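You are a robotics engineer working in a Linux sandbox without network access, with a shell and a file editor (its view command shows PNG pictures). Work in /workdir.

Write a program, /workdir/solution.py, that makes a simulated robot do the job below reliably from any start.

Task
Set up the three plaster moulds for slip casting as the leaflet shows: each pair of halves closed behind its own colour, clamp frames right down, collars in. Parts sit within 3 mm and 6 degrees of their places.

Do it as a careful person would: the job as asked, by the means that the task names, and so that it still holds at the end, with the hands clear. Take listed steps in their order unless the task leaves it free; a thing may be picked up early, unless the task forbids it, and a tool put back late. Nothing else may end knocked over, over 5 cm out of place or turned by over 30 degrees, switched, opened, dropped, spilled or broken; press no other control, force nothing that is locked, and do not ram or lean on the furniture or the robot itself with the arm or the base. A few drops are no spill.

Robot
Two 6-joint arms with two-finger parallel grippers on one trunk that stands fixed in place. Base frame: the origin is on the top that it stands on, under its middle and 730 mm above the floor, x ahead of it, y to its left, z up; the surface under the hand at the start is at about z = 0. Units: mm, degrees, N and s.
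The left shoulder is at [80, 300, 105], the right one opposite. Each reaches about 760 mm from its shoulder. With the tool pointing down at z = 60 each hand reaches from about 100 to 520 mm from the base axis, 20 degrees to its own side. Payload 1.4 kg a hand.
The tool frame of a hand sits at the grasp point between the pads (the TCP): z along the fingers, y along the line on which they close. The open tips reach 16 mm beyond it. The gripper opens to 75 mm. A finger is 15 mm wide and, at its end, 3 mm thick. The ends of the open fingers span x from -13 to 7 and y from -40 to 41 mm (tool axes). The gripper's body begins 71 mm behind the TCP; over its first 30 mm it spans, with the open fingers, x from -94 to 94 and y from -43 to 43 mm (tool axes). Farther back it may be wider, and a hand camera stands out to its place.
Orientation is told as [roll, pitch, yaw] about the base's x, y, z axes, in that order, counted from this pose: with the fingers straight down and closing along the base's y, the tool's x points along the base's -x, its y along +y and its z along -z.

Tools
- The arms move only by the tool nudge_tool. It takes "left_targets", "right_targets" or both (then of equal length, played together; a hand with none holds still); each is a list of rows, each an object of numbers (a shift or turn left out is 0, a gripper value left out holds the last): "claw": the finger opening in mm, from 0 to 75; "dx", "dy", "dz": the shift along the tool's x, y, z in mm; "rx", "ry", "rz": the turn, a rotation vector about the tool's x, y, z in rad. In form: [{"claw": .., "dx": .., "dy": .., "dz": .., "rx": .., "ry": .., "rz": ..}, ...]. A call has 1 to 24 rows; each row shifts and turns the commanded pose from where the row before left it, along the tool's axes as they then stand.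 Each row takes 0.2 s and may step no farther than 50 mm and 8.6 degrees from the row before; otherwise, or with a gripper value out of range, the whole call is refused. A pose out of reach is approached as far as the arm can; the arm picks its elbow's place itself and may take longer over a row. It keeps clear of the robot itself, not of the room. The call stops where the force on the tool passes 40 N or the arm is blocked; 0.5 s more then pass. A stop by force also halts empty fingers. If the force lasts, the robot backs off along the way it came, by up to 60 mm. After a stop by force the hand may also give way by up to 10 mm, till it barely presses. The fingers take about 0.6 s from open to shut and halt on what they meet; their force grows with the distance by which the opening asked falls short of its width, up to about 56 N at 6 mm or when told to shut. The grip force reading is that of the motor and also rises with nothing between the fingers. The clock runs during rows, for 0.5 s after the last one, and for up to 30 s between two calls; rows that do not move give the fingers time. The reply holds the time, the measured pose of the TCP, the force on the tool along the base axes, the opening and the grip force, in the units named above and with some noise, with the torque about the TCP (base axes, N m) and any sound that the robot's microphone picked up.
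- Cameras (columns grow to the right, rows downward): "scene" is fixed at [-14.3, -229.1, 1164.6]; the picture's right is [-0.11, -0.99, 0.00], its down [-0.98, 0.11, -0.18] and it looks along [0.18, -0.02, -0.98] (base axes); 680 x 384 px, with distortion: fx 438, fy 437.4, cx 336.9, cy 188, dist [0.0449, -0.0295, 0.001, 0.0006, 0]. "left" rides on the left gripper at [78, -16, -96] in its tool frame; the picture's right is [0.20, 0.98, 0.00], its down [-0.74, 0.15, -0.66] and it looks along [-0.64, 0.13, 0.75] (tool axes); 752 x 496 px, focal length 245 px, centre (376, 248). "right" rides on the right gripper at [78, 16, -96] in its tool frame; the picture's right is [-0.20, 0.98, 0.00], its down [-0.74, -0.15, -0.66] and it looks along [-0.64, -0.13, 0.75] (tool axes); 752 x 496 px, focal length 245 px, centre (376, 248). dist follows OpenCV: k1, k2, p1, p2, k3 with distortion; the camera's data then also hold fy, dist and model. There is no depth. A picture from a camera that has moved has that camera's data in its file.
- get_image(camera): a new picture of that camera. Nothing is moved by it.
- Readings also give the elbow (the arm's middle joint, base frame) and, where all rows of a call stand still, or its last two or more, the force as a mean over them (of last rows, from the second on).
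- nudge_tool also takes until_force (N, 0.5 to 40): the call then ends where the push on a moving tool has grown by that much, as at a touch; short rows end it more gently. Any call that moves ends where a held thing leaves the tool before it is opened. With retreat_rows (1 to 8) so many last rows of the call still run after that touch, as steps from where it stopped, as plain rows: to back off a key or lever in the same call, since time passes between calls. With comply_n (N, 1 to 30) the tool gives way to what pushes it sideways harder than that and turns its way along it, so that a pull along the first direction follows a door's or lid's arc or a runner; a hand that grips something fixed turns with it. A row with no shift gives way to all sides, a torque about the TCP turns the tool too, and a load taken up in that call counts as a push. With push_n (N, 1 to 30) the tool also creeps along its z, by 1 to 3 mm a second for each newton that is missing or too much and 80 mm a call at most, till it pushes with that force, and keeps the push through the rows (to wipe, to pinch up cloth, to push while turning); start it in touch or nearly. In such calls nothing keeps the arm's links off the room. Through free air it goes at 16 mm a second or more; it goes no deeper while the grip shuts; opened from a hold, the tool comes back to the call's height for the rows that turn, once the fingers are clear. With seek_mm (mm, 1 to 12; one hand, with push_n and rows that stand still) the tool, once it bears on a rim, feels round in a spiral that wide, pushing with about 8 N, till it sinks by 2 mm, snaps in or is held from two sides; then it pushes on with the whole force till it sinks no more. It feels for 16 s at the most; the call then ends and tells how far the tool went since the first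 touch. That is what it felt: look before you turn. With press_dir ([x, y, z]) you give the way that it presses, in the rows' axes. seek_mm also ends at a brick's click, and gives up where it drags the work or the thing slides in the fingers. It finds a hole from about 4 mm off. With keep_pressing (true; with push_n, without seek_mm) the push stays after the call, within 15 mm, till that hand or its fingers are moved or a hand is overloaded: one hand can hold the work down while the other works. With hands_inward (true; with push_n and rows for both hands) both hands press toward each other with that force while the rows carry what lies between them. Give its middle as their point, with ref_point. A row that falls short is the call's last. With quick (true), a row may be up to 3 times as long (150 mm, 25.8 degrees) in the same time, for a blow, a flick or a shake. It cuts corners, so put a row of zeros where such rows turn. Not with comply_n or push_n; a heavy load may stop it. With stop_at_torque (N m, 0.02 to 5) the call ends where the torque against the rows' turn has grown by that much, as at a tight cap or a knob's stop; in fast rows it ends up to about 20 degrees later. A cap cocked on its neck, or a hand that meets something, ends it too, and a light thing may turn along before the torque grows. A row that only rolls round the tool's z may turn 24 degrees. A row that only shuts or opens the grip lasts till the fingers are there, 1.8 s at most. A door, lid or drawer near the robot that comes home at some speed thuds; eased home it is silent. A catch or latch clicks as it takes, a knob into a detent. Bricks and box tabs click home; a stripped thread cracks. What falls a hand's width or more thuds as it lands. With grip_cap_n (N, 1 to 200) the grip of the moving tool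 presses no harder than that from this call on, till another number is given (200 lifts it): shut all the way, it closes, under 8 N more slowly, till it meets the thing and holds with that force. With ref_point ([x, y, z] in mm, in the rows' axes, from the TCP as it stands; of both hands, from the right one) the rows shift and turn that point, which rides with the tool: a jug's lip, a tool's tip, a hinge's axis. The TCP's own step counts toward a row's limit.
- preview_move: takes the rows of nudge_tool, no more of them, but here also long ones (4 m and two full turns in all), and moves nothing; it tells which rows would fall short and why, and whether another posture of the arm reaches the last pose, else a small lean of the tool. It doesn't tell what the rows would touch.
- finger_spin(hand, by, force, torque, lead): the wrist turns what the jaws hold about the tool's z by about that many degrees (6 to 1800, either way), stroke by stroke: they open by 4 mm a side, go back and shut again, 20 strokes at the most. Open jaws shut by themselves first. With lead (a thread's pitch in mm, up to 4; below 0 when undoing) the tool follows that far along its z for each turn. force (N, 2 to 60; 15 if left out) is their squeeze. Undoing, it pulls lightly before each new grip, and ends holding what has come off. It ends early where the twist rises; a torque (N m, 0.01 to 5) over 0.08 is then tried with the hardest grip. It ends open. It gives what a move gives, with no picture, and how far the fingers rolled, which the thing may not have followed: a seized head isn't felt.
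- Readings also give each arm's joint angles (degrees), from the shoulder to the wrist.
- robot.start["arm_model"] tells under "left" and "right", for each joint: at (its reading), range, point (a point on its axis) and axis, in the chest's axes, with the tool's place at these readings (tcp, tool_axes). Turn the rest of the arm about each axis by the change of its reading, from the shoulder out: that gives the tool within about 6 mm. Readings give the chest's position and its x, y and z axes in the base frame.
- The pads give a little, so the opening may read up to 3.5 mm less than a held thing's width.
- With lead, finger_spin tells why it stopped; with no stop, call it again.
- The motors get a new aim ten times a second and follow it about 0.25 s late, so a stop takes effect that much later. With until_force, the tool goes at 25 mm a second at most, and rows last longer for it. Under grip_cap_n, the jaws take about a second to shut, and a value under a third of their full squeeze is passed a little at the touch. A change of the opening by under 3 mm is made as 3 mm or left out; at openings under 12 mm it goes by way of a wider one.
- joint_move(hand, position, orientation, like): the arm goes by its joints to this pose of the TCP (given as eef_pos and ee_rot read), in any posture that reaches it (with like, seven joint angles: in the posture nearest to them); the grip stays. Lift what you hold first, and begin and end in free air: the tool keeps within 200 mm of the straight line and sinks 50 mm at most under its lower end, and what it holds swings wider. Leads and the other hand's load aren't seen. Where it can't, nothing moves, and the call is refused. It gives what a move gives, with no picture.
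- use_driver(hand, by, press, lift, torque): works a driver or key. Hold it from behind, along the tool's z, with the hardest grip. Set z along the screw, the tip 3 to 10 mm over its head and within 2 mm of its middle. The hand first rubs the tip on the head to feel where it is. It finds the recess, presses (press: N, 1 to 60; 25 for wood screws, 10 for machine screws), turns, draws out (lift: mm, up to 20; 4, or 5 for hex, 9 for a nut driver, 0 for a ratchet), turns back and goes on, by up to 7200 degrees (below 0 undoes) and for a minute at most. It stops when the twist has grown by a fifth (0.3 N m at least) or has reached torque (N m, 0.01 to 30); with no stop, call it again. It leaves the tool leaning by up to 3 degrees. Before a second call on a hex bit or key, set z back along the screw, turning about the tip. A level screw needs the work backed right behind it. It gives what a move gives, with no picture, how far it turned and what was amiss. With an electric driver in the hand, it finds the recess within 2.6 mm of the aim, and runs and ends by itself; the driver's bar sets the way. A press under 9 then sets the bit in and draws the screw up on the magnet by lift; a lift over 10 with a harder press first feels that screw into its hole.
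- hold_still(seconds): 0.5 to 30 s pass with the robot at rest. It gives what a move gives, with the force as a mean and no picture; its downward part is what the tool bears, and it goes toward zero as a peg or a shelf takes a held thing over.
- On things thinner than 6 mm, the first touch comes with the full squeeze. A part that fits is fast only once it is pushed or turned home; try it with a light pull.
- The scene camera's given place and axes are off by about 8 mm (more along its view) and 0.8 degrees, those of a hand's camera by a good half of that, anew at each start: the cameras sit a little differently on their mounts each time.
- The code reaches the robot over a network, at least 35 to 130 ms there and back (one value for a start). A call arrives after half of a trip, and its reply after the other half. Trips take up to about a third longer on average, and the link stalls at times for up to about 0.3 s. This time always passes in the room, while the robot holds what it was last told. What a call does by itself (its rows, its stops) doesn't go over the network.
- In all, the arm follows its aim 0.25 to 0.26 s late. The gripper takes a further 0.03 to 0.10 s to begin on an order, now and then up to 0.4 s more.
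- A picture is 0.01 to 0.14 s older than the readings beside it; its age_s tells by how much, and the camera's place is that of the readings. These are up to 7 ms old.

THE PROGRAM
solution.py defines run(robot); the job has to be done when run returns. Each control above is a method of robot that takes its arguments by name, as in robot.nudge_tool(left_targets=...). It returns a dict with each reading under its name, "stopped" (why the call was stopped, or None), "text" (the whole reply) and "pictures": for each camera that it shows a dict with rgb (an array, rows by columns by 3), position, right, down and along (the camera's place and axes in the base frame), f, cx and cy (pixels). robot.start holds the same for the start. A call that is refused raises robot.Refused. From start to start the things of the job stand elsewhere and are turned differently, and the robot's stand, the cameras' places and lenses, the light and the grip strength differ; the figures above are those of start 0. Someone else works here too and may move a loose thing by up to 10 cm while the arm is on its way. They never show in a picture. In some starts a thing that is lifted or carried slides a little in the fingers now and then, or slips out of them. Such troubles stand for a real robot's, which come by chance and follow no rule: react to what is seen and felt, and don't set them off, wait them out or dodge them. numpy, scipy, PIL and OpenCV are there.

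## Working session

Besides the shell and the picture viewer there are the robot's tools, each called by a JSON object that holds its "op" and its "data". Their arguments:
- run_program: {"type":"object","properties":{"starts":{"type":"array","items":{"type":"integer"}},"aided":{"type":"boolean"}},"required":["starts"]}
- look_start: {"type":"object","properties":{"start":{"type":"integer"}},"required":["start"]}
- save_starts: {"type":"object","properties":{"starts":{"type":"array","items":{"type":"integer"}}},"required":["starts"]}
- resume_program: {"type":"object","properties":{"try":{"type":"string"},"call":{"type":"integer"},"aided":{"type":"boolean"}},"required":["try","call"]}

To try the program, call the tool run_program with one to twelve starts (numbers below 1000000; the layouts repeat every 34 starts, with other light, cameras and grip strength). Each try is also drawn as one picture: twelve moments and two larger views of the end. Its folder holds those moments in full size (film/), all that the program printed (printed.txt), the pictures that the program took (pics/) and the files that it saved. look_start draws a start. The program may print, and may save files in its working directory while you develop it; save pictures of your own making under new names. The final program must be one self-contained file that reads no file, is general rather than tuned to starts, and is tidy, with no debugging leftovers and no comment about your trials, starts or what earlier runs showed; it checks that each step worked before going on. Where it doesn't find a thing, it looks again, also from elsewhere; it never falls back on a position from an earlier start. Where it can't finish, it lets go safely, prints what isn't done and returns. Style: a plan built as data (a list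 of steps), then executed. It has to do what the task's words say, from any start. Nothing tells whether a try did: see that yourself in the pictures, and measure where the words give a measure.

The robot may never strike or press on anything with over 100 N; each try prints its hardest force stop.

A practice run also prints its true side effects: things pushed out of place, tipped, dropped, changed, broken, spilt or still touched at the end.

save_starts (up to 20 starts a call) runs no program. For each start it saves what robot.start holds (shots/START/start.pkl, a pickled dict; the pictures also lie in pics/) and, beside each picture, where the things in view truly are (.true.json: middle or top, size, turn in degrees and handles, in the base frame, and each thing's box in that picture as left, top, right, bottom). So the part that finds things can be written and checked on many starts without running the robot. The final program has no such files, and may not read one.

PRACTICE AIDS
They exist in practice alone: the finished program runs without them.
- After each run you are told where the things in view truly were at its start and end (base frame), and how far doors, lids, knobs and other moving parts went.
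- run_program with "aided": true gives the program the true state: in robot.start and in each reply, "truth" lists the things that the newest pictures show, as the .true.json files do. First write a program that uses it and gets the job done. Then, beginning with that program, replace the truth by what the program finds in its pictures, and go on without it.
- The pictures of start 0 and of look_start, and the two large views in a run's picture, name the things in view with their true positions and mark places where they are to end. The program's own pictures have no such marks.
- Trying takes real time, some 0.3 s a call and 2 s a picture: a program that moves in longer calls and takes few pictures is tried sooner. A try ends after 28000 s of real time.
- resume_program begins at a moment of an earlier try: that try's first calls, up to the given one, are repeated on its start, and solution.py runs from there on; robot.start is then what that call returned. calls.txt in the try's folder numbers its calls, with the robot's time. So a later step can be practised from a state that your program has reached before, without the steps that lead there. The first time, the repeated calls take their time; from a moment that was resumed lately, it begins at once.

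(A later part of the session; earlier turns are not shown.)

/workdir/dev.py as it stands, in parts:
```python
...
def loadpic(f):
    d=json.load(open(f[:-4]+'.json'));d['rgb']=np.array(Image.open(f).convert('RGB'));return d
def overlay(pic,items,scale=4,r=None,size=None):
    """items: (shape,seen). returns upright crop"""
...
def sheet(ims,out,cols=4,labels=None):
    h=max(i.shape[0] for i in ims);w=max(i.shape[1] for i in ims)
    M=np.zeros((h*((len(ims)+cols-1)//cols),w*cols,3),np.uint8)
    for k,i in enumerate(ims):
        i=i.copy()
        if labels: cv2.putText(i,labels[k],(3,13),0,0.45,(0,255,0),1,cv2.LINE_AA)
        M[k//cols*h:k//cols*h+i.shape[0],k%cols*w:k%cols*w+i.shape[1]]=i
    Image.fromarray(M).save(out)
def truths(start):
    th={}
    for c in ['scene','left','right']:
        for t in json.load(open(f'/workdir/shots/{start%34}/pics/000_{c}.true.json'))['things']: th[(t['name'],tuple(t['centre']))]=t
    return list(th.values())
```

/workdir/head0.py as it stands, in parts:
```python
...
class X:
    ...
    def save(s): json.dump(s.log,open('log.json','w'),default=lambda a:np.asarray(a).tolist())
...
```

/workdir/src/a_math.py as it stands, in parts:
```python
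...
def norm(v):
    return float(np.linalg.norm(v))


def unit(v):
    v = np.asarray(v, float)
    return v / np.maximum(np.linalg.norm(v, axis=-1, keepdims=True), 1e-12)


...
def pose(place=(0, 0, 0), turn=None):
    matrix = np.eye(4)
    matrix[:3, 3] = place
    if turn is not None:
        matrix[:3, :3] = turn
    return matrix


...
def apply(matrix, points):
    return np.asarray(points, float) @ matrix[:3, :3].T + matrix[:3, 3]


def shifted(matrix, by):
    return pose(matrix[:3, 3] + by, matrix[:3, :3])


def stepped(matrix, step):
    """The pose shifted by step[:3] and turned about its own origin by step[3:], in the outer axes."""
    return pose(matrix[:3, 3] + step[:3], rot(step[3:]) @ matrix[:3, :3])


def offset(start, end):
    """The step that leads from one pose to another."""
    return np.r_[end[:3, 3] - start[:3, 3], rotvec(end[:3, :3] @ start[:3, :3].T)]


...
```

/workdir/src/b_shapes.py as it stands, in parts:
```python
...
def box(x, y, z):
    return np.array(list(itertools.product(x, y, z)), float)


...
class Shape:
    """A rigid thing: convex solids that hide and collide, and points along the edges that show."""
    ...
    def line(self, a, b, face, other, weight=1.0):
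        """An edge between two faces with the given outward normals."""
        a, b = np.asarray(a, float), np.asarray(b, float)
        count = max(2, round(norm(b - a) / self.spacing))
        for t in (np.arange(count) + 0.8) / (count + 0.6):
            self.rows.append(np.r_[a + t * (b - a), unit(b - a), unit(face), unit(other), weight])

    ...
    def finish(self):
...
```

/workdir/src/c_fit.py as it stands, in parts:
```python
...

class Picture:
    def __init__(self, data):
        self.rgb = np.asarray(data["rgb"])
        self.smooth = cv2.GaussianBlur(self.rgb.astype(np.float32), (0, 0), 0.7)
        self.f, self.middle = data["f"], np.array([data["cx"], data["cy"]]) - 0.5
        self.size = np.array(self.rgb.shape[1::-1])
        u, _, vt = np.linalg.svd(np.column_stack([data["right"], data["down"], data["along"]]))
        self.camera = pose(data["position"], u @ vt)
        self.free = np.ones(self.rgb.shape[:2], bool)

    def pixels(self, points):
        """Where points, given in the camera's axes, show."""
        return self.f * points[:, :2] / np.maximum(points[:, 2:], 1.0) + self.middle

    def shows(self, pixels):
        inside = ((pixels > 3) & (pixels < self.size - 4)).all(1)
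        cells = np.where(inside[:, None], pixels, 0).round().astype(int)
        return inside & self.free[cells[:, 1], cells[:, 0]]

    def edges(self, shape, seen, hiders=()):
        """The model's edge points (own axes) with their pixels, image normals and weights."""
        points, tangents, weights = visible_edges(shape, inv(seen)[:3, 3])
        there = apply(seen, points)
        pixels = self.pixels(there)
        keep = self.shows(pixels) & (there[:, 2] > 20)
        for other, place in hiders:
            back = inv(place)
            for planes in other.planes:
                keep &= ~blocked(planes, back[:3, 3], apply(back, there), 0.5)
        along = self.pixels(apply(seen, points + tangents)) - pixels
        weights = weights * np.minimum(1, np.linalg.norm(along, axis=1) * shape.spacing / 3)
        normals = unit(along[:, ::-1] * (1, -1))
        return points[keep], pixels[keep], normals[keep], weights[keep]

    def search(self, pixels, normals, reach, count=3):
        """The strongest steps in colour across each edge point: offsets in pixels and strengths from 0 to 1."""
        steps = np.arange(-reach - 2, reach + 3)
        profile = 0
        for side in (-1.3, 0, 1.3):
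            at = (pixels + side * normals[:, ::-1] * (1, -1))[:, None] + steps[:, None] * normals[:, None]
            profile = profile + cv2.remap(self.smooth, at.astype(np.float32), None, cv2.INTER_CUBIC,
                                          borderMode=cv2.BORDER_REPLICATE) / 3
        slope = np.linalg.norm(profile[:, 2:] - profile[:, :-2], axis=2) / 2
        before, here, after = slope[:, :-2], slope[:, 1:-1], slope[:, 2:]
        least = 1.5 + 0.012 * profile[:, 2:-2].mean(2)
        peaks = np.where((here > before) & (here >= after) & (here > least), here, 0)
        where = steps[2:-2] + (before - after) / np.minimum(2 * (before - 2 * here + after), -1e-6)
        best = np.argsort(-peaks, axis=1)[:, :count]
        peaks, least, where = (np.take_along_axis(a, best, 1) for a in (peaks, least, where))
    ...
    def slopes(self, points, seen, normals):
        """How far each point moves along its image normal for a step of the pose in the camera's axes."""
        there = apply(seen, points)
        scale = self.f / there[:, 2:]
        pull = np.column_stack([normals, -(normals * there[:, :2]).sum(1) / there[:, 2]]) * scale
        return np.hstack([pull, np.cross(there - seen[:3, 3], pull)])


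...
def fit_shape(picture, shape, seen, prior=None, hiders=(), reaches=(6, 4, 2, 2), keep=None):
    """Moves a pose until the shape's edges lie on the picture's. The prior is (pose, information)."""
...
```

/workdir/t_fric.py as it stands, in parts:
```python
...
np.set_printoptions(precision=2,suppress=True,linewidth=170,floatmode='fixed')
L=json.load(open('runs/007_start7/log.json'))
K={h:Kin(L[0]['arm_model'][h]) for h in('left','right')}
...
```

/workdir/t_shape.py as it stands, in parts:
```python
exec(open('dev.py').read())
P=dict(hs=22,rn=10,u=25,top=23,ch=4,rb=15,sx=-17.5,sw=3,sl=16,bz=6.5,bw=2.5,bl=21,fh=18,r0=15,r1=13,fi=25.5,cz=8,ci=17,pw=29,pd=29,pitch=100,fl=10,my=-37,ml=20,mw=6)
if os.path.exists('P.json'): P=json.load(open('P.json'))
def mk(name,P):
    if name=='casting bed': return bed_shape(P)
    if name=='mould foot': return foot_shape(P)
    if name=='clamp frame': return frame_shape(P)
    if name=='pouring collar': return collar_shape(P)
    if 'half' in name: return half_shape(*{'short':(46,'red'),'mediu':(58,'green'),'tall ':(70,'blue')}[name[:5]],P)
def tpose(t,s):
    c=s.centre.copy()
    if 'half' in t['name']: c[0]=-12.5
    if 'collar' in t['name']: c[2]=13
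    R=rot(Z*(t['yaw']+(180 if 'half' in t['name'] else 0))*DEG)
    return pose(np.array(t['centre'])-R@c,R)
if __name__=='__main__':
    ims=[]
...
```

```bash
cd /workdir && cat > t_finger.py <<'E'
exec(open('dev.py').read())
from scipy.optimize import least_squares
MR=np.array([[-0.2028,-0.7386,-0.6429,78.2],[0.9792,-0.153,-0.1332,16.2],[0,-0.6565,0.7543,-96.0],[0,0,0,1]])
u,_,vt=np.linalg.svd(MR[:3,:3]);MR[:3,:3]=u@vt
def bp(u,v,k,val):
    d=MR[:3,:3]@np.array([(751-u-375.5)/244.6,(495-v-247.5)/244.6,1]);p=MR[:3,3]
    return p+d*(val-p[k])/d[k]
A=[(199,97,2,-64),(151,162,0,22),(168,188,0,20),(276,265,2,0),(302,294,2,16),(306,291,2,16),(305,275,2,10),(271,110,0,-30)]
B=[(567,99,0,22),(555,119,0,22),(535,161,0,20),(467,237,2,0),(447,269,2,16),(442,269,2,16),(435,252,2,10),(426,131,0,-30)]
V=np.array([bp(*a) for a in A+B]);V[:8,1]-=37.5;V[8:,1]+=37.5
print(V)
segs=[(i,i+1) for i in list(range(7))+list(range(8,15))]
I=np.array([s[0] for s in segs for t in range(8)]);J=I+1;Tt=np.tile(np.linspace(.15,.85,8),len(segs))[:,None]
def pts(V,c):
    W=V.copy();W[:8,1]+=c/2;W[8:,1]-=c/2
    return W[I]*(1-Tt)+W[J]*Tt,W[J]-W[I]
data=[];g=0
def mirror(d,h):
    d=dict(d)
    if h=='left': d['rgb']=np.ascontiguousarray(d['rgb'][:,::-1])
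    return Picture(d)
for r in sorted(glob.glob('runs/008*')):
    for h in HANDS:
        fs=sorted(glob.glob(f'{r}/pics/*{h}.png'))[1:6]
        for f,c in zip(fs,(75,56,38,19,0)): data.append((g,c,mirror(loadpic(f),h)))
        g+=1
for i in range(36):
    s=pickle.load(open(f'shots/{i}/start.pkl','rb'))
    for h in HANDS: data.append((g,75,mirror(s['pictures'][h],h)));g+=1
E=np.zeros((g,6))
def proj(pic,P,e): return pic.pixels(apply(inv(stepped(MR,e)),P))
# coarse init: translation search
for k in range(g):
    pic=[d[2] for d in data if d[0]==k][0];P,D=pts(V,75)
    gray=cv2.GaussianBlur(pic.smooth.mean(2),(0,0),1.5);best=None
    G=np.array(list(itertools.product(*[np.arange(-7,7.1,1)]*3)))
    px=proj(pic,P,np.zeros(6));n=unit((proj(pic,P+0.01*D,np.zeros(6))-px)[:,::-1]*(1,-1))
    n[:56]*=1; 
    Q=(P[None]-MR[:3,3]-G[:,None])@MR[:3,:3];q=(244.6*Q[...,:2]/Q[...,2:]+pic.middle).astype(np.float32)
    lg=np.log(gray+10)
    d=cv2.remap(lg,(q+2*n).astype(np.float32),None,1)-cv2.remap(lg,(q-2*n).astype(np.float32),None,1)
    sc=np.minimum(np.abs(d),0.5).sum(1);E[k,:3]=G[sc.argmax()]
print(E[:,:3].mean(0),E[:,:3].std(0))
for cmin,reach in((75,5),(75,3),(56,5),(56,3),(38,5),(38,3),(19,4),(19,2),(19,2)):
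    obs=[]
    for k,c,pic in data:
        if c<cmin: continue
        P,D=pts(V,c);px=proj(pic,P,E[k]);n=unit((proj(pic,P+0.01*D,E[k])-px)[:,::-1]*(1,-1))
        w,s=pic.search(px,n,reach);obs.append((k,c,pic,px+w[:,:1]*n,n,s[:,0]))
    V0=V.copy()
    for it in range(3):
        N=48+6*g;H=np.zeros((N,N));b=np.zeros(N);rs=[]
        for k,c,pic,m,n,s in obs:
            f=lambda V,e:((proj(pic,pts(V,c)[0],e)-m)*n).sum(1)
            r=f(V,E[k]);Jc=np.array([(f(V+1e-3*d.reshape(16,3),E[k])-r)/1e-3 for d in np.eye(48)]+[(f(V,E[k]+1e-5*d)-r)/1e-5 for d in np.eye(6)]).T
            w=s/(1+(r/0.7)**2)/0.5**2;idx=np.r_[:48,48+6*k:54+6*k]
            H[np.ix_(idx,idx)]+=Jc.T*w@Jc;b[idx]-=Jc.T@(w*r);rs+=list(r[s>.5])
        pr=np.r_[np.full(48,1/3**2),np.tile([1/2.5**2]*3+[1/(.3*DEG)**2]*3,g)]
        x=np.linalg.solve(H+np.diag(pr),b-pr*np.r_[(V-V0).ravel(),E.ravel()]);V=V+x[:48].reshape(16,3);E=E+x[48:].reshape(g,6)
    print(cmin,np.median(np.abs(rs)),E.mean(0),E[:,:3].std(0),E[:,3:].std(0)/DEG)
print(V);print(E[:8]*[1,1,1,57,57,57]);np.save('fingerV.npy',V)
E
time python3 t_finger.py
```

```text
[[-35.4   22.48 -64.  ]
 [ 22.    15.51 -68.87]
 [ 20.    17.34 -61.21]
 [ -2.38  11.78   0.  ]
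 [  6.42   2.93  16.  ]
 [  5.02   0.85  16.  ]
 [ -0.94  -0.02  10.  ]
 [-30.    -2.47 -59.59]
 [ 22.    -6.13 -74.56]
 [ 22.    -5.69 -69.92]
 [ 20.    -8.57 -56.63]
 [ -0.96 -13.2    0.  ]
 [  6.66  -2.29  16.  ]
 [  6.09   0.47  16.  ]
 [ -2.02   2.72  10.  ]
 [-30.     7.34 -45.85]]
[-0.24  0.69  0.93] [3.31 2.49 3.73]
75 0.14976730921521786 [ 0.02  0.13  0.53 -0.    0.   -0.  ] [3.52 2.48 4.21] [0.23 0.25 0.28]
75 0.09045637343015007 [-0.13 -0.02  0.25 -0.    0.   -0.  ] [3.48 2.45 4.08] [0.23 0.27 0.28]
56 0.09344332356162079 [ 0.87  0.17 -0.82  0.   -0.   -0.  ] [3.88 2.76 4.52] [0.23 0.28 0.28]
56 0.08766345220548792 [ 0.13  0.01 -0.12  0.    0.   -0.  ] [3.89 2.76 4.54] [0.24 0.27 0.29]
38 0.09150450675419412 [ 0.03 -0.01 -0.02  0.    0.   -0.  ] [3.9  2.78 4.56] [0.24 0.27 0.29]
38 0.08870393927137146 [ 0.01 -0.   -0.    0.    0.   -0.  ] [3.91 2.78 4.56] [0.24 0.27 0.29]
19 0.09107630682299664 [-0.    0.    0.02  0.    0.   -0.  ] [3.91 2.78 4.55] [0.24 0.27 0.28]
19 0.08910224491091763 [ 0.    0.    0.01  0.    0.   -0.  ] [3.91 2.77 4.56] [0.23 0.28 0.28]
19 0.0886724827606763 [ 0.    0.    0.01  0.    0.   -0.  ] [3.91 2.77 4.55] [0.23 0.28 0.28]
[[-34.7   24.9  -62.69]
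 [  7.27  25.14 -62.52]
 [  7.14  25.24 -54.71]
 [  7.19   7.59 -12.75]
 [  7.08   2.61  15.22]
 [  5.66  -0.22  15.57]
 [-10.72  -0.21   7.74]
 [-58.9    2.97 -46.69]
 [ 11.32 -18.55 -78.93]
 [  5.84 -24.51 -68.34]
 [  6.68 -23.65 -49.27]
 [  7.44  -7.3  -12.56]
 [  7.4   -2.62  14.52]
 [  6.02  -0.32  15.41]
 [ -5.8    0.1   14.13]
 [-47.23  -1.9  -34.32]]
[[-2.93 -2.54  4.02 -0.09 -0.15 -0.62]
 [-3.9   2.01 -3.9   0.09  0.49  0.23]
 [-3.7  -1.26  3.72  0.47  0.34 -0.12]
 [-0.55  4.72  4.26  0.33  0.2  -0.26]
 [ 8.04  3.05 -9.26  0.06 -0.27  0.  ]
 [-6.76 -2.7   4.45  0.37 -0.65  0.25]
 [-4.56  1.57  1.71 -0.24 -0.47  0.04]
 [-0.06  1.64  3.7  -0.05  0.29 -0.01]]
real	0m12.069s
user	0m11.389s
sys	0m0.919s
```

```bash
cd /workdir && python3 - <<'E'
exec(open('dev.py').read())
def cr(f,x,y,r,rot=True):
    im=Image.open(f).convert('RGB')
    if rot: im=im.rotate(180)
    a=np.array(im.crop((x-r,y-r,x+r,y+r)).resize((500,500),Image.BICUBIC))
    return (255*(a/255.)**0.6).astype(np.uint8)
sheet([cr('runs/006_start32/pics/037_left.png',390,225,80),cr('runs/006_start32/pics/049_left.png',385,220,80),cr('runs/006_start32/pics/046_left.png',405,220,80),cr('shots/6/pics/000_scene.png',435,140,75,False),cr('shots/21/pics/000_scene.png',260,140,75,False),cr('shots/13/pics/000_scene.png',480,220,75,False)],'v/a.png',3)
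E
```

```text
(no output)
```

View /workdir/v/a.png

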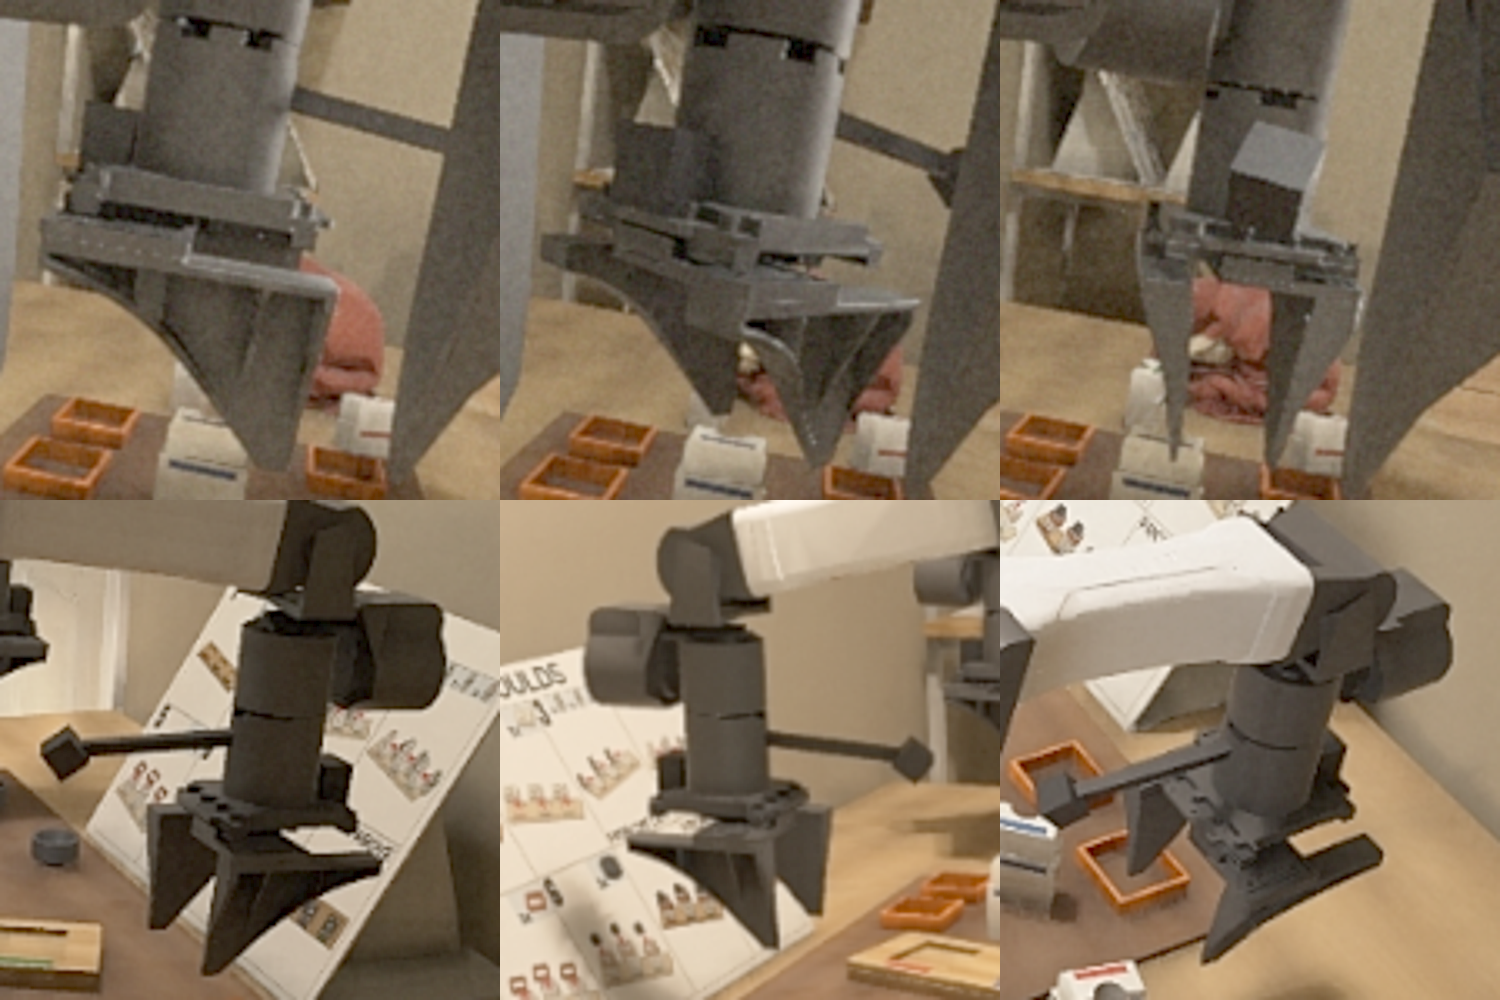

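```bash
cd /workdir && python3 - <<'E'
s=open('t_finger.py').read()
a=s.index("A=[(199");b=s.index("data=[]")
s=s[:a]+'''V=np.array([(-35,25,-62.6),(7.2,25,-62.6),(7.2,24.8,-53),(7.2,7.5,-12.6),(7.2,2.6,15.3),(6,0,15.5),(-6,0,14.5),(-47,2,-34.3)]+[(0,0,0)]*8,float)
segs=[(0,1,1),(1,2,1),(2,3,1),(3,4,1),(5,6,1),(6,7,1),(2,3,-1),(3,4,-1),(5,6,-1),(6,7,-1)]
I=np.repeat([s[0] for s in segs],8);J=I+1;Tt=np.tile(np.linspace(.15,.85,8),len(segs))[:,None];S=np.repeat([s[2] for s in segs],8)
def pts(V,c):
    P=V[I]*(1-Tt)+V[J]*Tt;D=V[J]-V[I];P[:,1]=(P[:,1]+c/2)*S;D[:,1]*=S
    return P,D
'''+s[b:]
s=s.replace("np.arange(-7,7.1,1)","np.arange(-10,10.1,1.25)").replace("print(V);print","print(V[:8]);print")
open('t_finger2.py','w').write(s)
E
python3 t_finger2.py | tail -20
```

```text
38 0.10170624229687397 [ 0.    0.03 -0.    0.   -0.   -0.  ] [3.89 2.71 4.53] [0.22 0.25 0.25]
19 0.10415104581318846 [-0.    0.03  0.    0.   -0.   -0.  ] [3.9  2.71 4.53] [0.22 0.25 0.25]
19 0.10011220612580107 [ 0.    0.03 -0.    0.   -0.   -0.  ] [3.9  2.7  4.53] [0.22 0.25 0.25]
19 0.1005011582910535 [-0.    0.03 -0.    0.   -0.   -0.  ] [3.9  2.7  4.53] [0.22 0.25 0.25]
[[-37.33  24.91 -62.7 ]
 [  7.31  25.13 -62.56]
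 [  7.14  25.26 -54.79]
 [  7.29   7.55 -12.7 ]
 [  7.28   2.01  17.99]
 [ 15.15   1.    15.77]
 [ -5.04  -0.4   14.04]
 [-49.45   2.28 -35.73]]
[[-2.97 -2.54  3.94 -0.08 -0.11 -0.64]
 [-3.97  2.   -4.02  0.05  0.56  0.24]
 [-3.73 -1.29  3.64  0.46  0.38 -0.14]
 [-0.54  4.61  4.15  0.3   0.25 -0.31]
 [ 7.98  2.92 -9.42  0.05 -0.18 -0.08]
 [-6.8  -2.74  4.35  0.34 -0.58  0.23]
 [-4.64  1.55  1.58 -0.24 -0.38  0.01]
 [-0.07  1.53  3.59 -0.08  0.35 -0.07]]
```

```bash
cd /workdir && python3 - <<'E'
s=open('src/b_shapes.py').read()
s+='''

def finger_shape(hand, opening):
    """The fingers' edges that stand out against the scene in the hand's own camera (tool axes)."""
    s = Shape(2.0)
    s.corners.append(box((0,), (0,), (0,)))
    lines = [((7.2, 25.2, -54.5), (7.3, 7.55, -12.7)), ((7.3, 7.55, -12.7), (7.3, 2.7, 14.2)),
             ((4, 0.2, 14.8), (-5, -0.4, 14.0)), ((-5, -0.4, 14.0), (-45, 2.0, -30.7))]
    heel = [((-30, 24.9, -62.7), (7.3, 25.1, -62.6)), ((7.3, 25.1, -62.6), (7.2, 25.2, -54.8))]
    for side in (-1, 1):
        for ends in lines + (heel if (side > 0) == (hand == "right") else []):
            s.line(*((x, side * (y + opening / 2), z) for x, y, z in ends), X - Z, X - Z)
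    return s.finish()


def gripper_solids(opening):
    """Convex pieces of the fingers and of the gripper's body (tool axes)."""
    sections = [(16, -6, 2.6), (-12.7, -30, 7.6), (-36, -50, 17.5), (-55, -75, 25.3), (-64, -92, 25.3),
                (-80, -92, 25.3)]
    solids = []
    for side in (-1, 1):
        for pair in zip(sections, sections[1:]):
            solids.append(np.vstack([box((back, 7.4), (side * opening / 2, side * (opening / 2 + thick)), (z,))
                                     for z, back, thick in pair]))
    return solids + [box((-85, 8), (-46, 46), (-106, -70))]
'''
open('src/b_shapes.py','w').write(s)
s=open('src/c_fit.py').read()
s=s.replace('''        self.free = np.ones(self.rgb.shape[:2], bool)
''','''        self.free = np.ones(self.rgb.shape[:2], bool)
        self.responses = None

    def painted(self, solids, seen, grow=0):
        """A mask of where convex solids show."""
        mask = np.zeros(self.rgb.shape[:2], np.uint8)
        for corners in solids:
            there = apply(seen, corners)
            if there[:, 2].min() > 5:
                outline = cv2.convexHull(self.pixels(there).clip(-9000, 9000).astype(np.float32))
                cv2.fillConvexPoly(mask, (outline * 8).round().astype(np.int32), 1, shift=3)
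        if grow:
            mask = cv2.dilate(mask, cv2.getStructuringElement(cv2.MORPH_ELLIPSE, (2 * grow + 1, 2 * grow + 1)))
        return mask > 0

    def edge_maps(self):
        """For eight directions, how clearly an edge with that normal passes near each pixel."""
        if self.responses is None:
            image = cv2.GaussianBlur(self.smooth, (0, 0), 0.7)
            gx, gy = (cv2.Sobel(image, -1, *order, scale=1 / 8) for order in ((1, 0), (0, 1)))
            add = np.ones((1, 3), np.float32)
            xx, xy, yy = (cv2.transform(a, add) for a in (gx * gx, gx * gy, gy * gy))
            least = 1.2 + 0.003 * cv2.transform(image, add)
            strength = np.clip((np.sqrt(xx + yy) / least - 1) / 2.5, 0, 1) * self.free
            maps = []
            for turn in np.arange(8) * math.pi / 8:
                c, s = math.cos(turn), math.sin(turn)
                share = (c * c * xx + 2 * c * s * xy + s * s * yy) / (xx + yy + 1e-6)
                share *= share
                maps.append(cv2.GaussianBlur(strength * share * share, (0, 0), 1.0))
            maps = np.array(maps)
            self.responses = np.pad(maps - 0.6 * maps.mean(0), ((0, 0), (PAD, PAD), (PAD, PAD)))
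        return self.responses

    def slide(self, shape, seen, reach, hiders=(), most=140):
        """Slides the shape's outline over the picture; gives the best score and the pose that goes with it."""
        _, pixels, normals, weights = self.edges(shape, seen, hiders)
        if len(pixels) < 12:
            return 0.0, seen
        every = 1 + len(pixels) // most
        pixels, normals, weights = pixels[::every], normals[::every], weights[::every].astype(np.float32)
        reach = int(min(reach, PAD))
        kinds = np.round(np.arctan2(normals[:, 1], normals[:, 0]) / (math.pi / 8)).astype(int) % 8
        cells = pixels.round().astype(int) + PAD - reach
        windows = np.lib.stride_tricks.sliding_window_view(self.edge_maps(), (2 * reach + 1,) * 2, (1, 2))
        scores = np.tensordot(weights / weights.sum(), windows[kinds, cells[:, 1], cells[:, 0]], 1)
        row, column = np.unravel_index(scores.argmax(), scores.shape)
        middle = pixels.mean(0)
        before, after = self.rays(np.array([middle, middle + (column - reach, row - reach)]))
        depth = apply(seen, shape.centre)[2]
        return float(scores[row, column]), shifted(seen, (after - before) * depth)

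    def rays(self, pixels):
        return np.column_stack([(pixels - self.middle) / self.f, np.ones(len(pixels))])
''')
s=s.replace("class Picture:","PAD = 48\n\n\nclass Picture:")
s+='''

def find_mount(picture, hand, opening, given):
    """The camera's true pose on its hand, from where the fingers show; given is its nominal pose."""
    shape, seen = finger_shape(hand, opening), inv(given)
    prior = seen, np.diag([1 / 5.0 ** 2] * 3 + [1 / (0.3 * DEG) ** 2] * 3)
    tries = [picture.slide(shape, shifted(seen, depth * Z), 26) for depth in range(-15, 16, 3)]
    fit = fit_shape(picture, shape, max(tries, key=lambda t: t[0])[1], prior, reaches=(5, 3, 2, 2))
    return inv(fit.seen), fit
'''
open('src/c_fit.py','w').write(s)
E
cat > t_fitall.py <<'E'
exec(open('t_shape.py').read().split("if __name__")[0])
from kin0 import rpy
def nominal(h):
    MR=np.array([[-0.2028,-0.7386,-0.6429,78.2],[0.9792,-0.153,-0.1332,16.2],[0,-0.6565,0.7543,-96.0],[0,0,0,1]])
    u,_,vt=np.linalg.svd(MR[:3,:3]);MR[:3,:3]=u@vt
    return MR if h=='right' else np.diag([1.,-1,1,1])@MR@np.diag([-1.,1,1,1])
def runpics(r):
    L=json.load(open(r+'/log.json'));fs=sorted(glob.glob(r+'/pics/*t.png'))[2:]
    return list(zip(fs,[e for e in L if e['kind']=='pic'])),L[0]
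if __name__=='__main__':
  out={};ims=[];lab=[]
  for r in sorted(glob.glob('runs/008*')):
    st=int(r.split('start')[1]);pl,s0=runpics(r);th=[t for t in truths(st) if mk(t['name'],P)];sh=[mk(t['name'],P) for t in th]
    mount={};obs=[]
    for f,e in pl:
        h=e['hand'];pic=Picture(loadpic(f));c=e[h+'_grip_width']
        if h not in mount:
            mount[h],ft=find_mount(pic,h,c,nominal(h));print(r,h,offset(nominal(h),mount[h])*[1,1,1,57,57,57],ft.support)
        pic=Picture(loadpic(f));pic.free=~pic.painted(gripper_solids(c),inv(mount[h]),3)
        tool=pic.camera@inv(nominal(h));cam=tool@mount[h];items=[]
        for j,(t,s) in enumerate(zip(th,sh)):
            if t['tilt']>20: continue
            seen=inv(cam)@tpose(t,s)
            if norm(seen[:3,3])>380 or seen[2,3]<40: continue
            if pic.edges(s,seen)[3].sum()<50: continue
            best=None
            for d in(-12,0,12):
              for a in(-4,0,4):
                sc,T=pic.slide(s,stepped(seen,np.r_[unit(seen[:3,3])*d,inv(cam)[:3,2]*a*DEG]),36)
                if best is None or sc>best[0]: best=(sc,T)
            ft=fit_shape(pic,s,best[1],reaches=(8,6,4,3,2,2))
            obs.append(dict(f=f,h=h,j=j,name=t['name'],fit=vars(ft),tool=tool,mount=mount[h],e=e,sc=best[0]));items.append((s,ft.seen))
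        if st==9 and len(ims)<6 and items and int(f[-13:-10] if h=='right' else 0)%5==0: ims.append(overlay(pic,items,1,'full'))
    out[st]=dict(obs=obs,th=th,s0=s0)
    for n in sorted({o['name'] for o in obs}): print(n,np.percentile([o['fit']['support'] for o in obs if o['name']==n],[10,50,90]))
  pickle.dump(out,open('obs.pkl','wb'));sheet(ims[:4],'v/a.png',2)
E
time python3 t_fitall.py
```

```text
Traceback (most recent call last):
  File "/workdir/t_fitall.py", line 16, in <module>
    h=e['hand'];pic=Picture(loadpic(f));c=e[h+'_grip_width']
                                          ~^^^^^^^^^^^^^^^^^
KeyError: 'right_grip_width'

real	0m0.613s
user	0m0.756s
sys	0m0.051s
```

View /workdir/v/a.png

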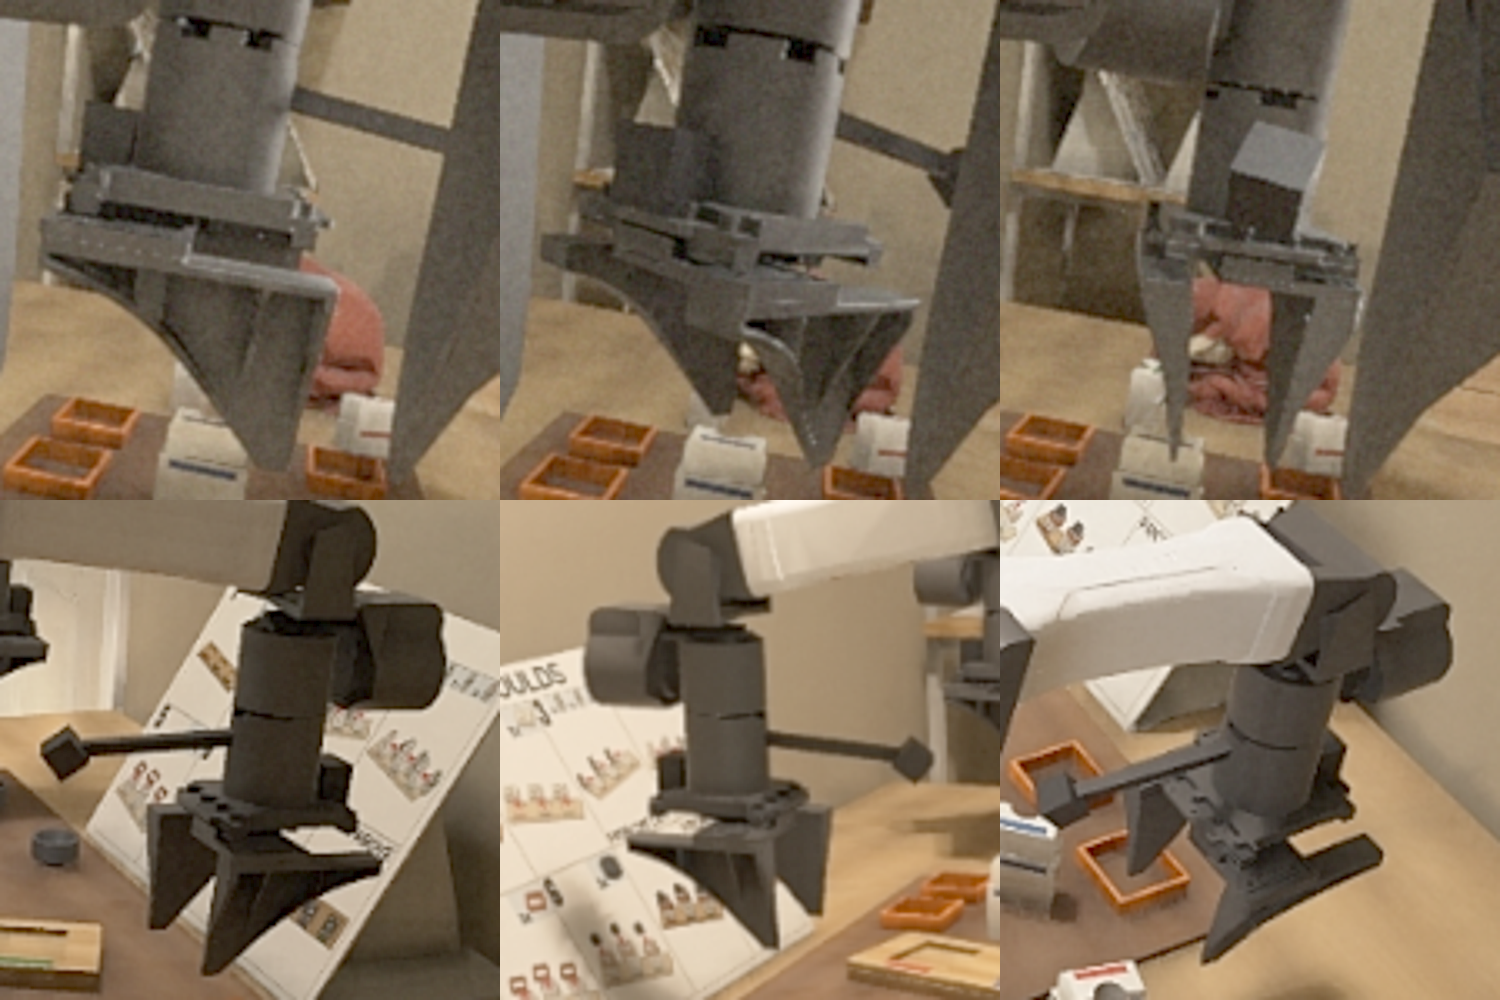

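```bash
cd /workdir && sed -i "s/return list(zip(fs,\[e for e in L if e\['kind'\]=='pic'\])),L\[0\]/return list(zip(fs,[L[i-1] for i,e in enumerate(L) if e['kind']=='pic'])),L[0]/" t_fitall.py && time python3 t_fitall.py
```

```text
runs/008_start11 right [-3.73  1.7  -3.72 -0.01  0.36  0.15] 0.9288376943402027
runs/008_start11 left [-3.11  1.65  4.13 -0.05 -0.16  0.27] 0.947184861356688
casting bed [0.51 0.61 0.75]
clamp frame [0.82 0.91 0.95]
medium mould half [0.69 0.8  0.85]
mould foot [0.8  0.88 0.94]
pouring collar [0.6  0.81 0.88]
short mould half [0.76 0.85 0.88]
tall mould half [0.71 0.76 0.81]
runs/008_start23 right [-0.34  4.91  4.29  0.34  0.14 -0.18] 0.9420330604045115
runs/008_start23 left [-3.47  1.36  3.79 -0.41  0.27  0.14] 0.9472300359259016
casting bed [0.38 0.52 0.55]
clamp frame [0.73 0.88 0.96]
medium mould half [0.77 0.85 0.87]
mould foot [0.79 0.89 0.95]
pouring collar [0.49 0.83 0.9 ]
short mould half [0.74 0.81 0.9 ]
tall mould half [0.77 0.87 0.89]
runs/008_start6 right [-6.8  -3.25  4.17  0.26 -0.47  0.02] 0.9545966325735834
runs/008_start6 left [ 7.93 -3.14 -9.43 -0.06 -0.15 -0.02] 0.9284761963049566
casting bed [0.45 0.59 0.68]
clamp frame [0.74 0.88 0.95]
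medium mould half [0.69 0.8  0.89]
mould foot [0.46 0.84 0.98]
pouring collar [0.56 0.73 0.82]
short mould half [0.73 0.81 0.92]
tall mould half [0.7  0.77 0.82]
runs/008_start9 right [ 0.02  1.77  3.79 -0.06  0.24  0.04] 0.9368095758048262
runs/008_start9 left [-4.7  -1.54  1.52  0.24 -0.34 -0.01] 0.917013707425941
casting bed [0.43 0.63 0.71]
clamp frame [0.79 0.9  0.94]
medium mould half [0.61 0.82 0.9 ]
mould foot [0.77 0.85 0.91]
pouring collar [0.5  0.7  0.78]
short mould half [0.73 0.78 0.89]
tall mould half [0.8  0.86 0.89]
real	0m32.158s
user	0m57.278s
sys	0m3.025s
```

```bash
cd /workdir && cat > t_params.py <<'E'
exec(open('t_fitall.py').read().split("if __name__")[0])
import sys
from scipy.spatial import cKDTree
D=pickle.load(open('obs.pkl','rb'))
groups={'half':['hs','rn','u','top','ch','rb','sx','sw','sl','bz','bw','bl'],'foot':['fh','r0','r1'],'frame':['fi'],'collar':['cz','ci'],'bed':['pw','pd','pitch','fl','my','ml','mw']}
cache={}
def getpic(o):
    if o['f'] not in cache:
        pic=Picture(loadpic(o['f']));pic.free=~pic.painted(gripper_solids(o['e'][o['h']+'_grip_width']),inv(o['mount']),3);cache[o['f']]=pic
    return cache[o['f']]
ims=[];lab=[]
for g,keys in groups.items():
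    obs=[o for st in D for o in D[st]['obs'] if g in o['name'] and o['fit']['support']>(0.5 if g=='bed' else 0.7) and o['fit']['length']>100 and norm(o['fit']['seen'][:3,3])<260]
    obs=sorted(obs,key=lambda o:norm(o['fit']['seen'][:3,3]))[:70];cache.clear()
    for it,re in enumerate([(6,5),(5,4),(4,3),(3,3),(3,2),(2,2),(2,2)]):
        S={n:mk(n,P) for n in {o['name'] for o in obs}}
        dS={n:[(mk(n,{**P,k:P[k]+1e-4}).points-S[n].points)/1e-4 if len(mk(n,{**P,k:P[k]+1e-4}).points)==len(S[n].points) else 0*S[n].points for k in keys] for n in S}
        H=np.eye(len(keys))*0.05;b=np.zeros(len(keys));sup=[]
        for o in obs:
            pic=getpic(o);s=S[o['name']];k={}
            ft=fit_shape(pic,s,o['fit']['seen'],reaches=re,keep=k);o['fit']['seen']=ft.seen;sup.append(ft.support)
            if not k: continue
            d,idx=cKDTree(s.points).query(k['points']);Jp=pic.slopes(k['points'],ft.seen,k['normals'])
            r=k['gaps']-((pic.pixels(apply(ft.seen,k['points']))-k['pixels'])*k['normals']).sum(1)
            Js=np.array([(dd[idx]@ft.seen[:3,:3].T*Jp[:,:3]).sum(1)*(d<1e-6) for dd in dS[o['name']]]).T
            w=k['w'];A=np.linalg.inv(Jp.T*w@Jp+1e-4*np.eye(6));B=Js.T*w@Jp
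            H+=Js.T*w@Js-B@A@B.T;b+=Js.T@(w*r)-B@A@(Jp.T@(w*r))
        x=np.linalg.solve(H,b)
        for k,v in zip(keys,x): P[k]+=float(v)*1.2
    print(g,len(obs),'support %.2f'%np.mean(sup),{k:round(P[k],2) for k in keys})
    for o in obs[:(8 if g=='half' else 2)]: ims.append(overlay(getpic(o),[(mk(o['name'],P),o['fit']['seen'])],size=380))
json.dump(P,open('P.json','w'));sheet(ims,'v/a.png',4)
E
time python3 t_params.py
```

```text
Traceback (most recent call last):
  File "/workdir/t_params.py", line 1, in <module>
    exec(open('t_fitall.py').read().split("if __name__")[0])
    ~~~~^^^^^^^^^^^^^^^^^^^^^^^^^^^^^^^^^^^^^^^^^^^^^^^^^^^^
  File "<string>", line 1
    exec(open('t_shape.py').read().split("
                                         ^
SyntaxError: unterminated string literal (detected at line 1)

real	0m0.036s
user	0m0.024s
sys	0m0.012s
```

View /workdir/v/a.png

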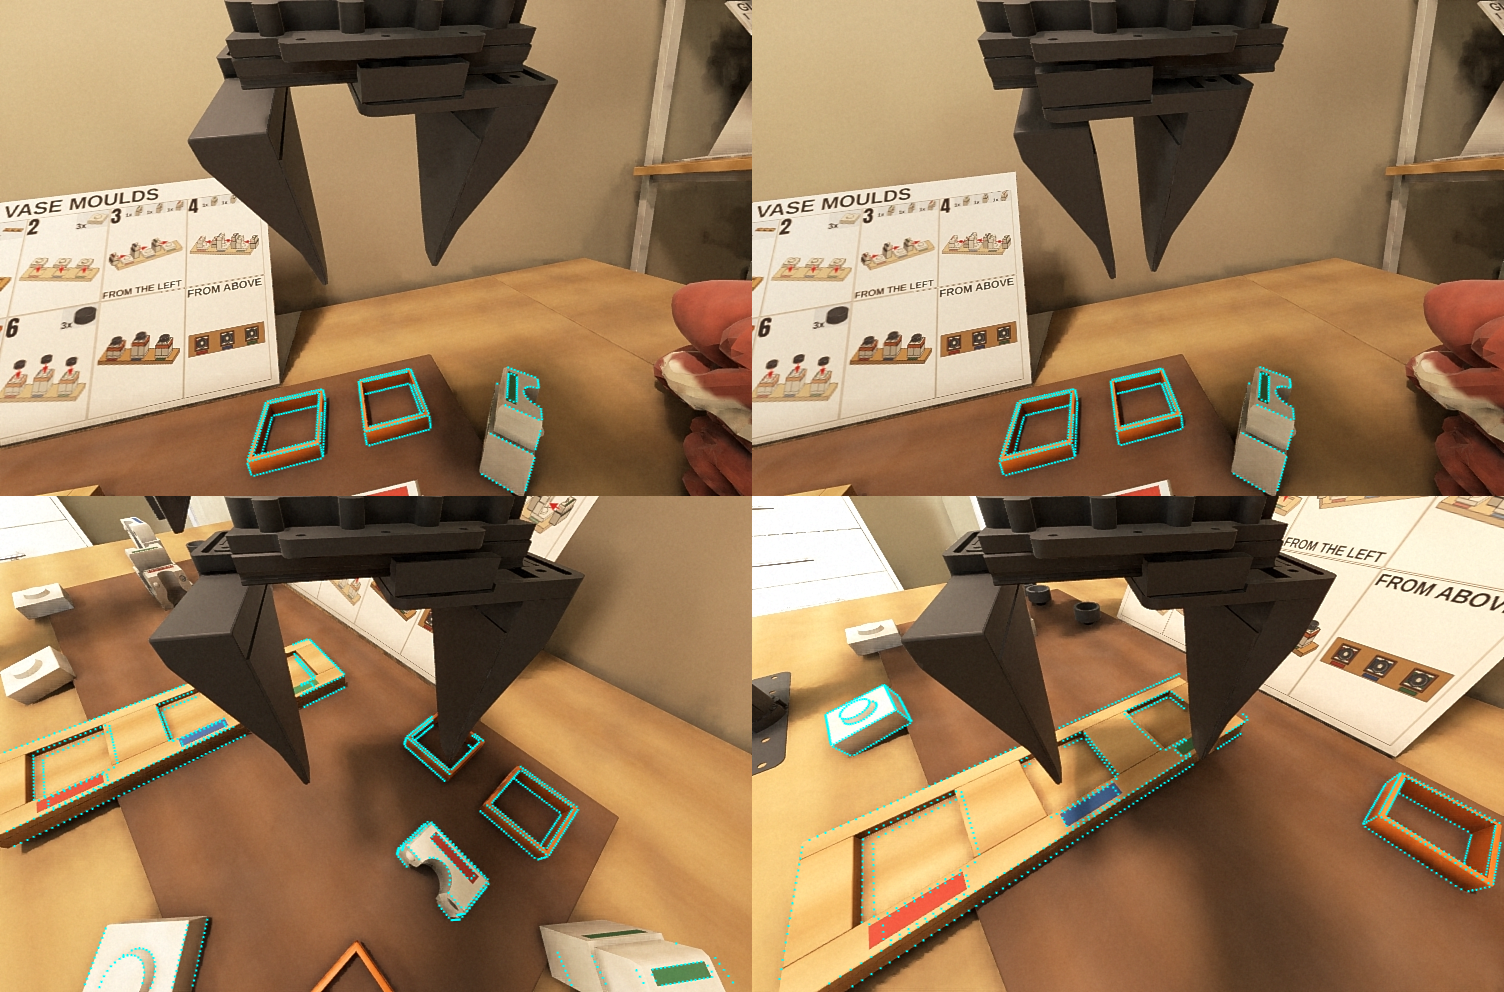

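```bash
cd /workdir && python3 - <<'E'
s=open('t_shape.py').read().split("if __name__")[0]
t=open('t_fitall.py').read()
a=t.index('from kin0');b=t.index("\nif __name__")
open('common.py','w').write(s+t[a:b]+'\n')
open('t_fitall.py','w').write("exec(open('common.py').read())"+t[b:])
p=open('t_params.py').read().split('\n',1)[1]
open('t_params.py','w').write("exec(open('common.py').read())\n"+p)
E
sed -i 's/pitch=100/pitch=104/' common.py; export OMP_NUM_THREADS=1 OPENBLAS_NUM_THREADS=1; python3 t_fitall.py | grep bed; time python3 t_params.py
```

```text
casting bed [0.58 0.69 0.78]
casting bed [0.43 0.57 0.63]
casting bed [0.46 0.62 0.73]
casting bed [0.46 0.65 0.82]
half 70 support 0.89 {'hs': 22.62, 'rn': 10.51, 'u': 24.98, 'top': 23.28, 'ch': 3.62, 'rb': 15.27, 'sx': -18.14, 'sw': 3.12, 'sl': 17.84, 'bz': 5.09, 'bw': 3.59, 'bl': 21.99}
foot 19 support 0.92 {'fh': 17.66, 'r0': 15.03, 'r1': 13.06}
frame 50 support 0.92 {'fi': 25.78}
collar 14 support 0.87 {'cz': 8.98, 'ci': 16.82}
bed 19 support 0.78 {'pw': 29.0, 'pd': 29.0, 'pitch': 104.86, 'fl': 11.91, 'my': -35.59, 'ml': 21.98, 'mw': 5.48}
real	0m14.685s
user	0m14.395s
sys	0m0.284s
```

```bash
cd /workdir && export OMP_NUM_THREADS=1 OPENBLAS_NUM_THREADS=1; python3 t_fitall.py | grep bed; python3 t_params.py;  python3 t_params.py
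```

```text
casting bed [0.72 0.81 0.95]
casting bed [0.64 0.78 0.87]
casting bed [0.48 0.8  0.81]
casting bed [0.52 0.79 0.84]
half 70 support 0.87 {'hs': 22.63, 'rn': 10.55, 'u': 24.99, 'top': 23.28, 'ch': 3.42, 'rb': 14.97, 'sx': -18.18, 'sw': 3.14, 'sl': 17.88, 'bz': 5.31, 'bw': 3.26, 'bl': 21.99}
foot 19 support 0.92 {'fh': 17.66, 'r0': 15.03, 'r1': 13.06}
frame 49 support 0.92 {'fi': 25.77}
collar 19 support 0.87 {'cz': 9.11, 'ci': 16.8}
bed 23 support 0.78 {'pw': 29.0, 'pd': 29.0, 'pitch': 104.86, 'fl': 11.98, 'my': -35.59, 'ml': 21.98, 'mw': 5.46}
half 70 support 0.87 {'hs': 22.62, 'rn': 10.55, 'u': 24.99, 'top': 23.28, 'ch': 3.42, 'rb': 14.83, 'sx': -18.18, 'sw': 3.14, 'sl': 17.88, 'bz': 5.33, 'bw': 3.27, 'bl': 21.99}
foot 19 support 0.92 {'fh': 17.66, 'r0': 15.03, 'r1': 13.06}
frame 49 support 0.92 {'fi': 25.77}
collar 19 support 0.87 {'cz': 9.13, 'ci': 16.8}
bed 23 support 0.78 {'pw': 29.0, 'pd': 29.0, 'pitch': 104.86, 'fl': 11.98, 'my': -35.59, 'ml': 21.98, 'mw': 5.46}
```

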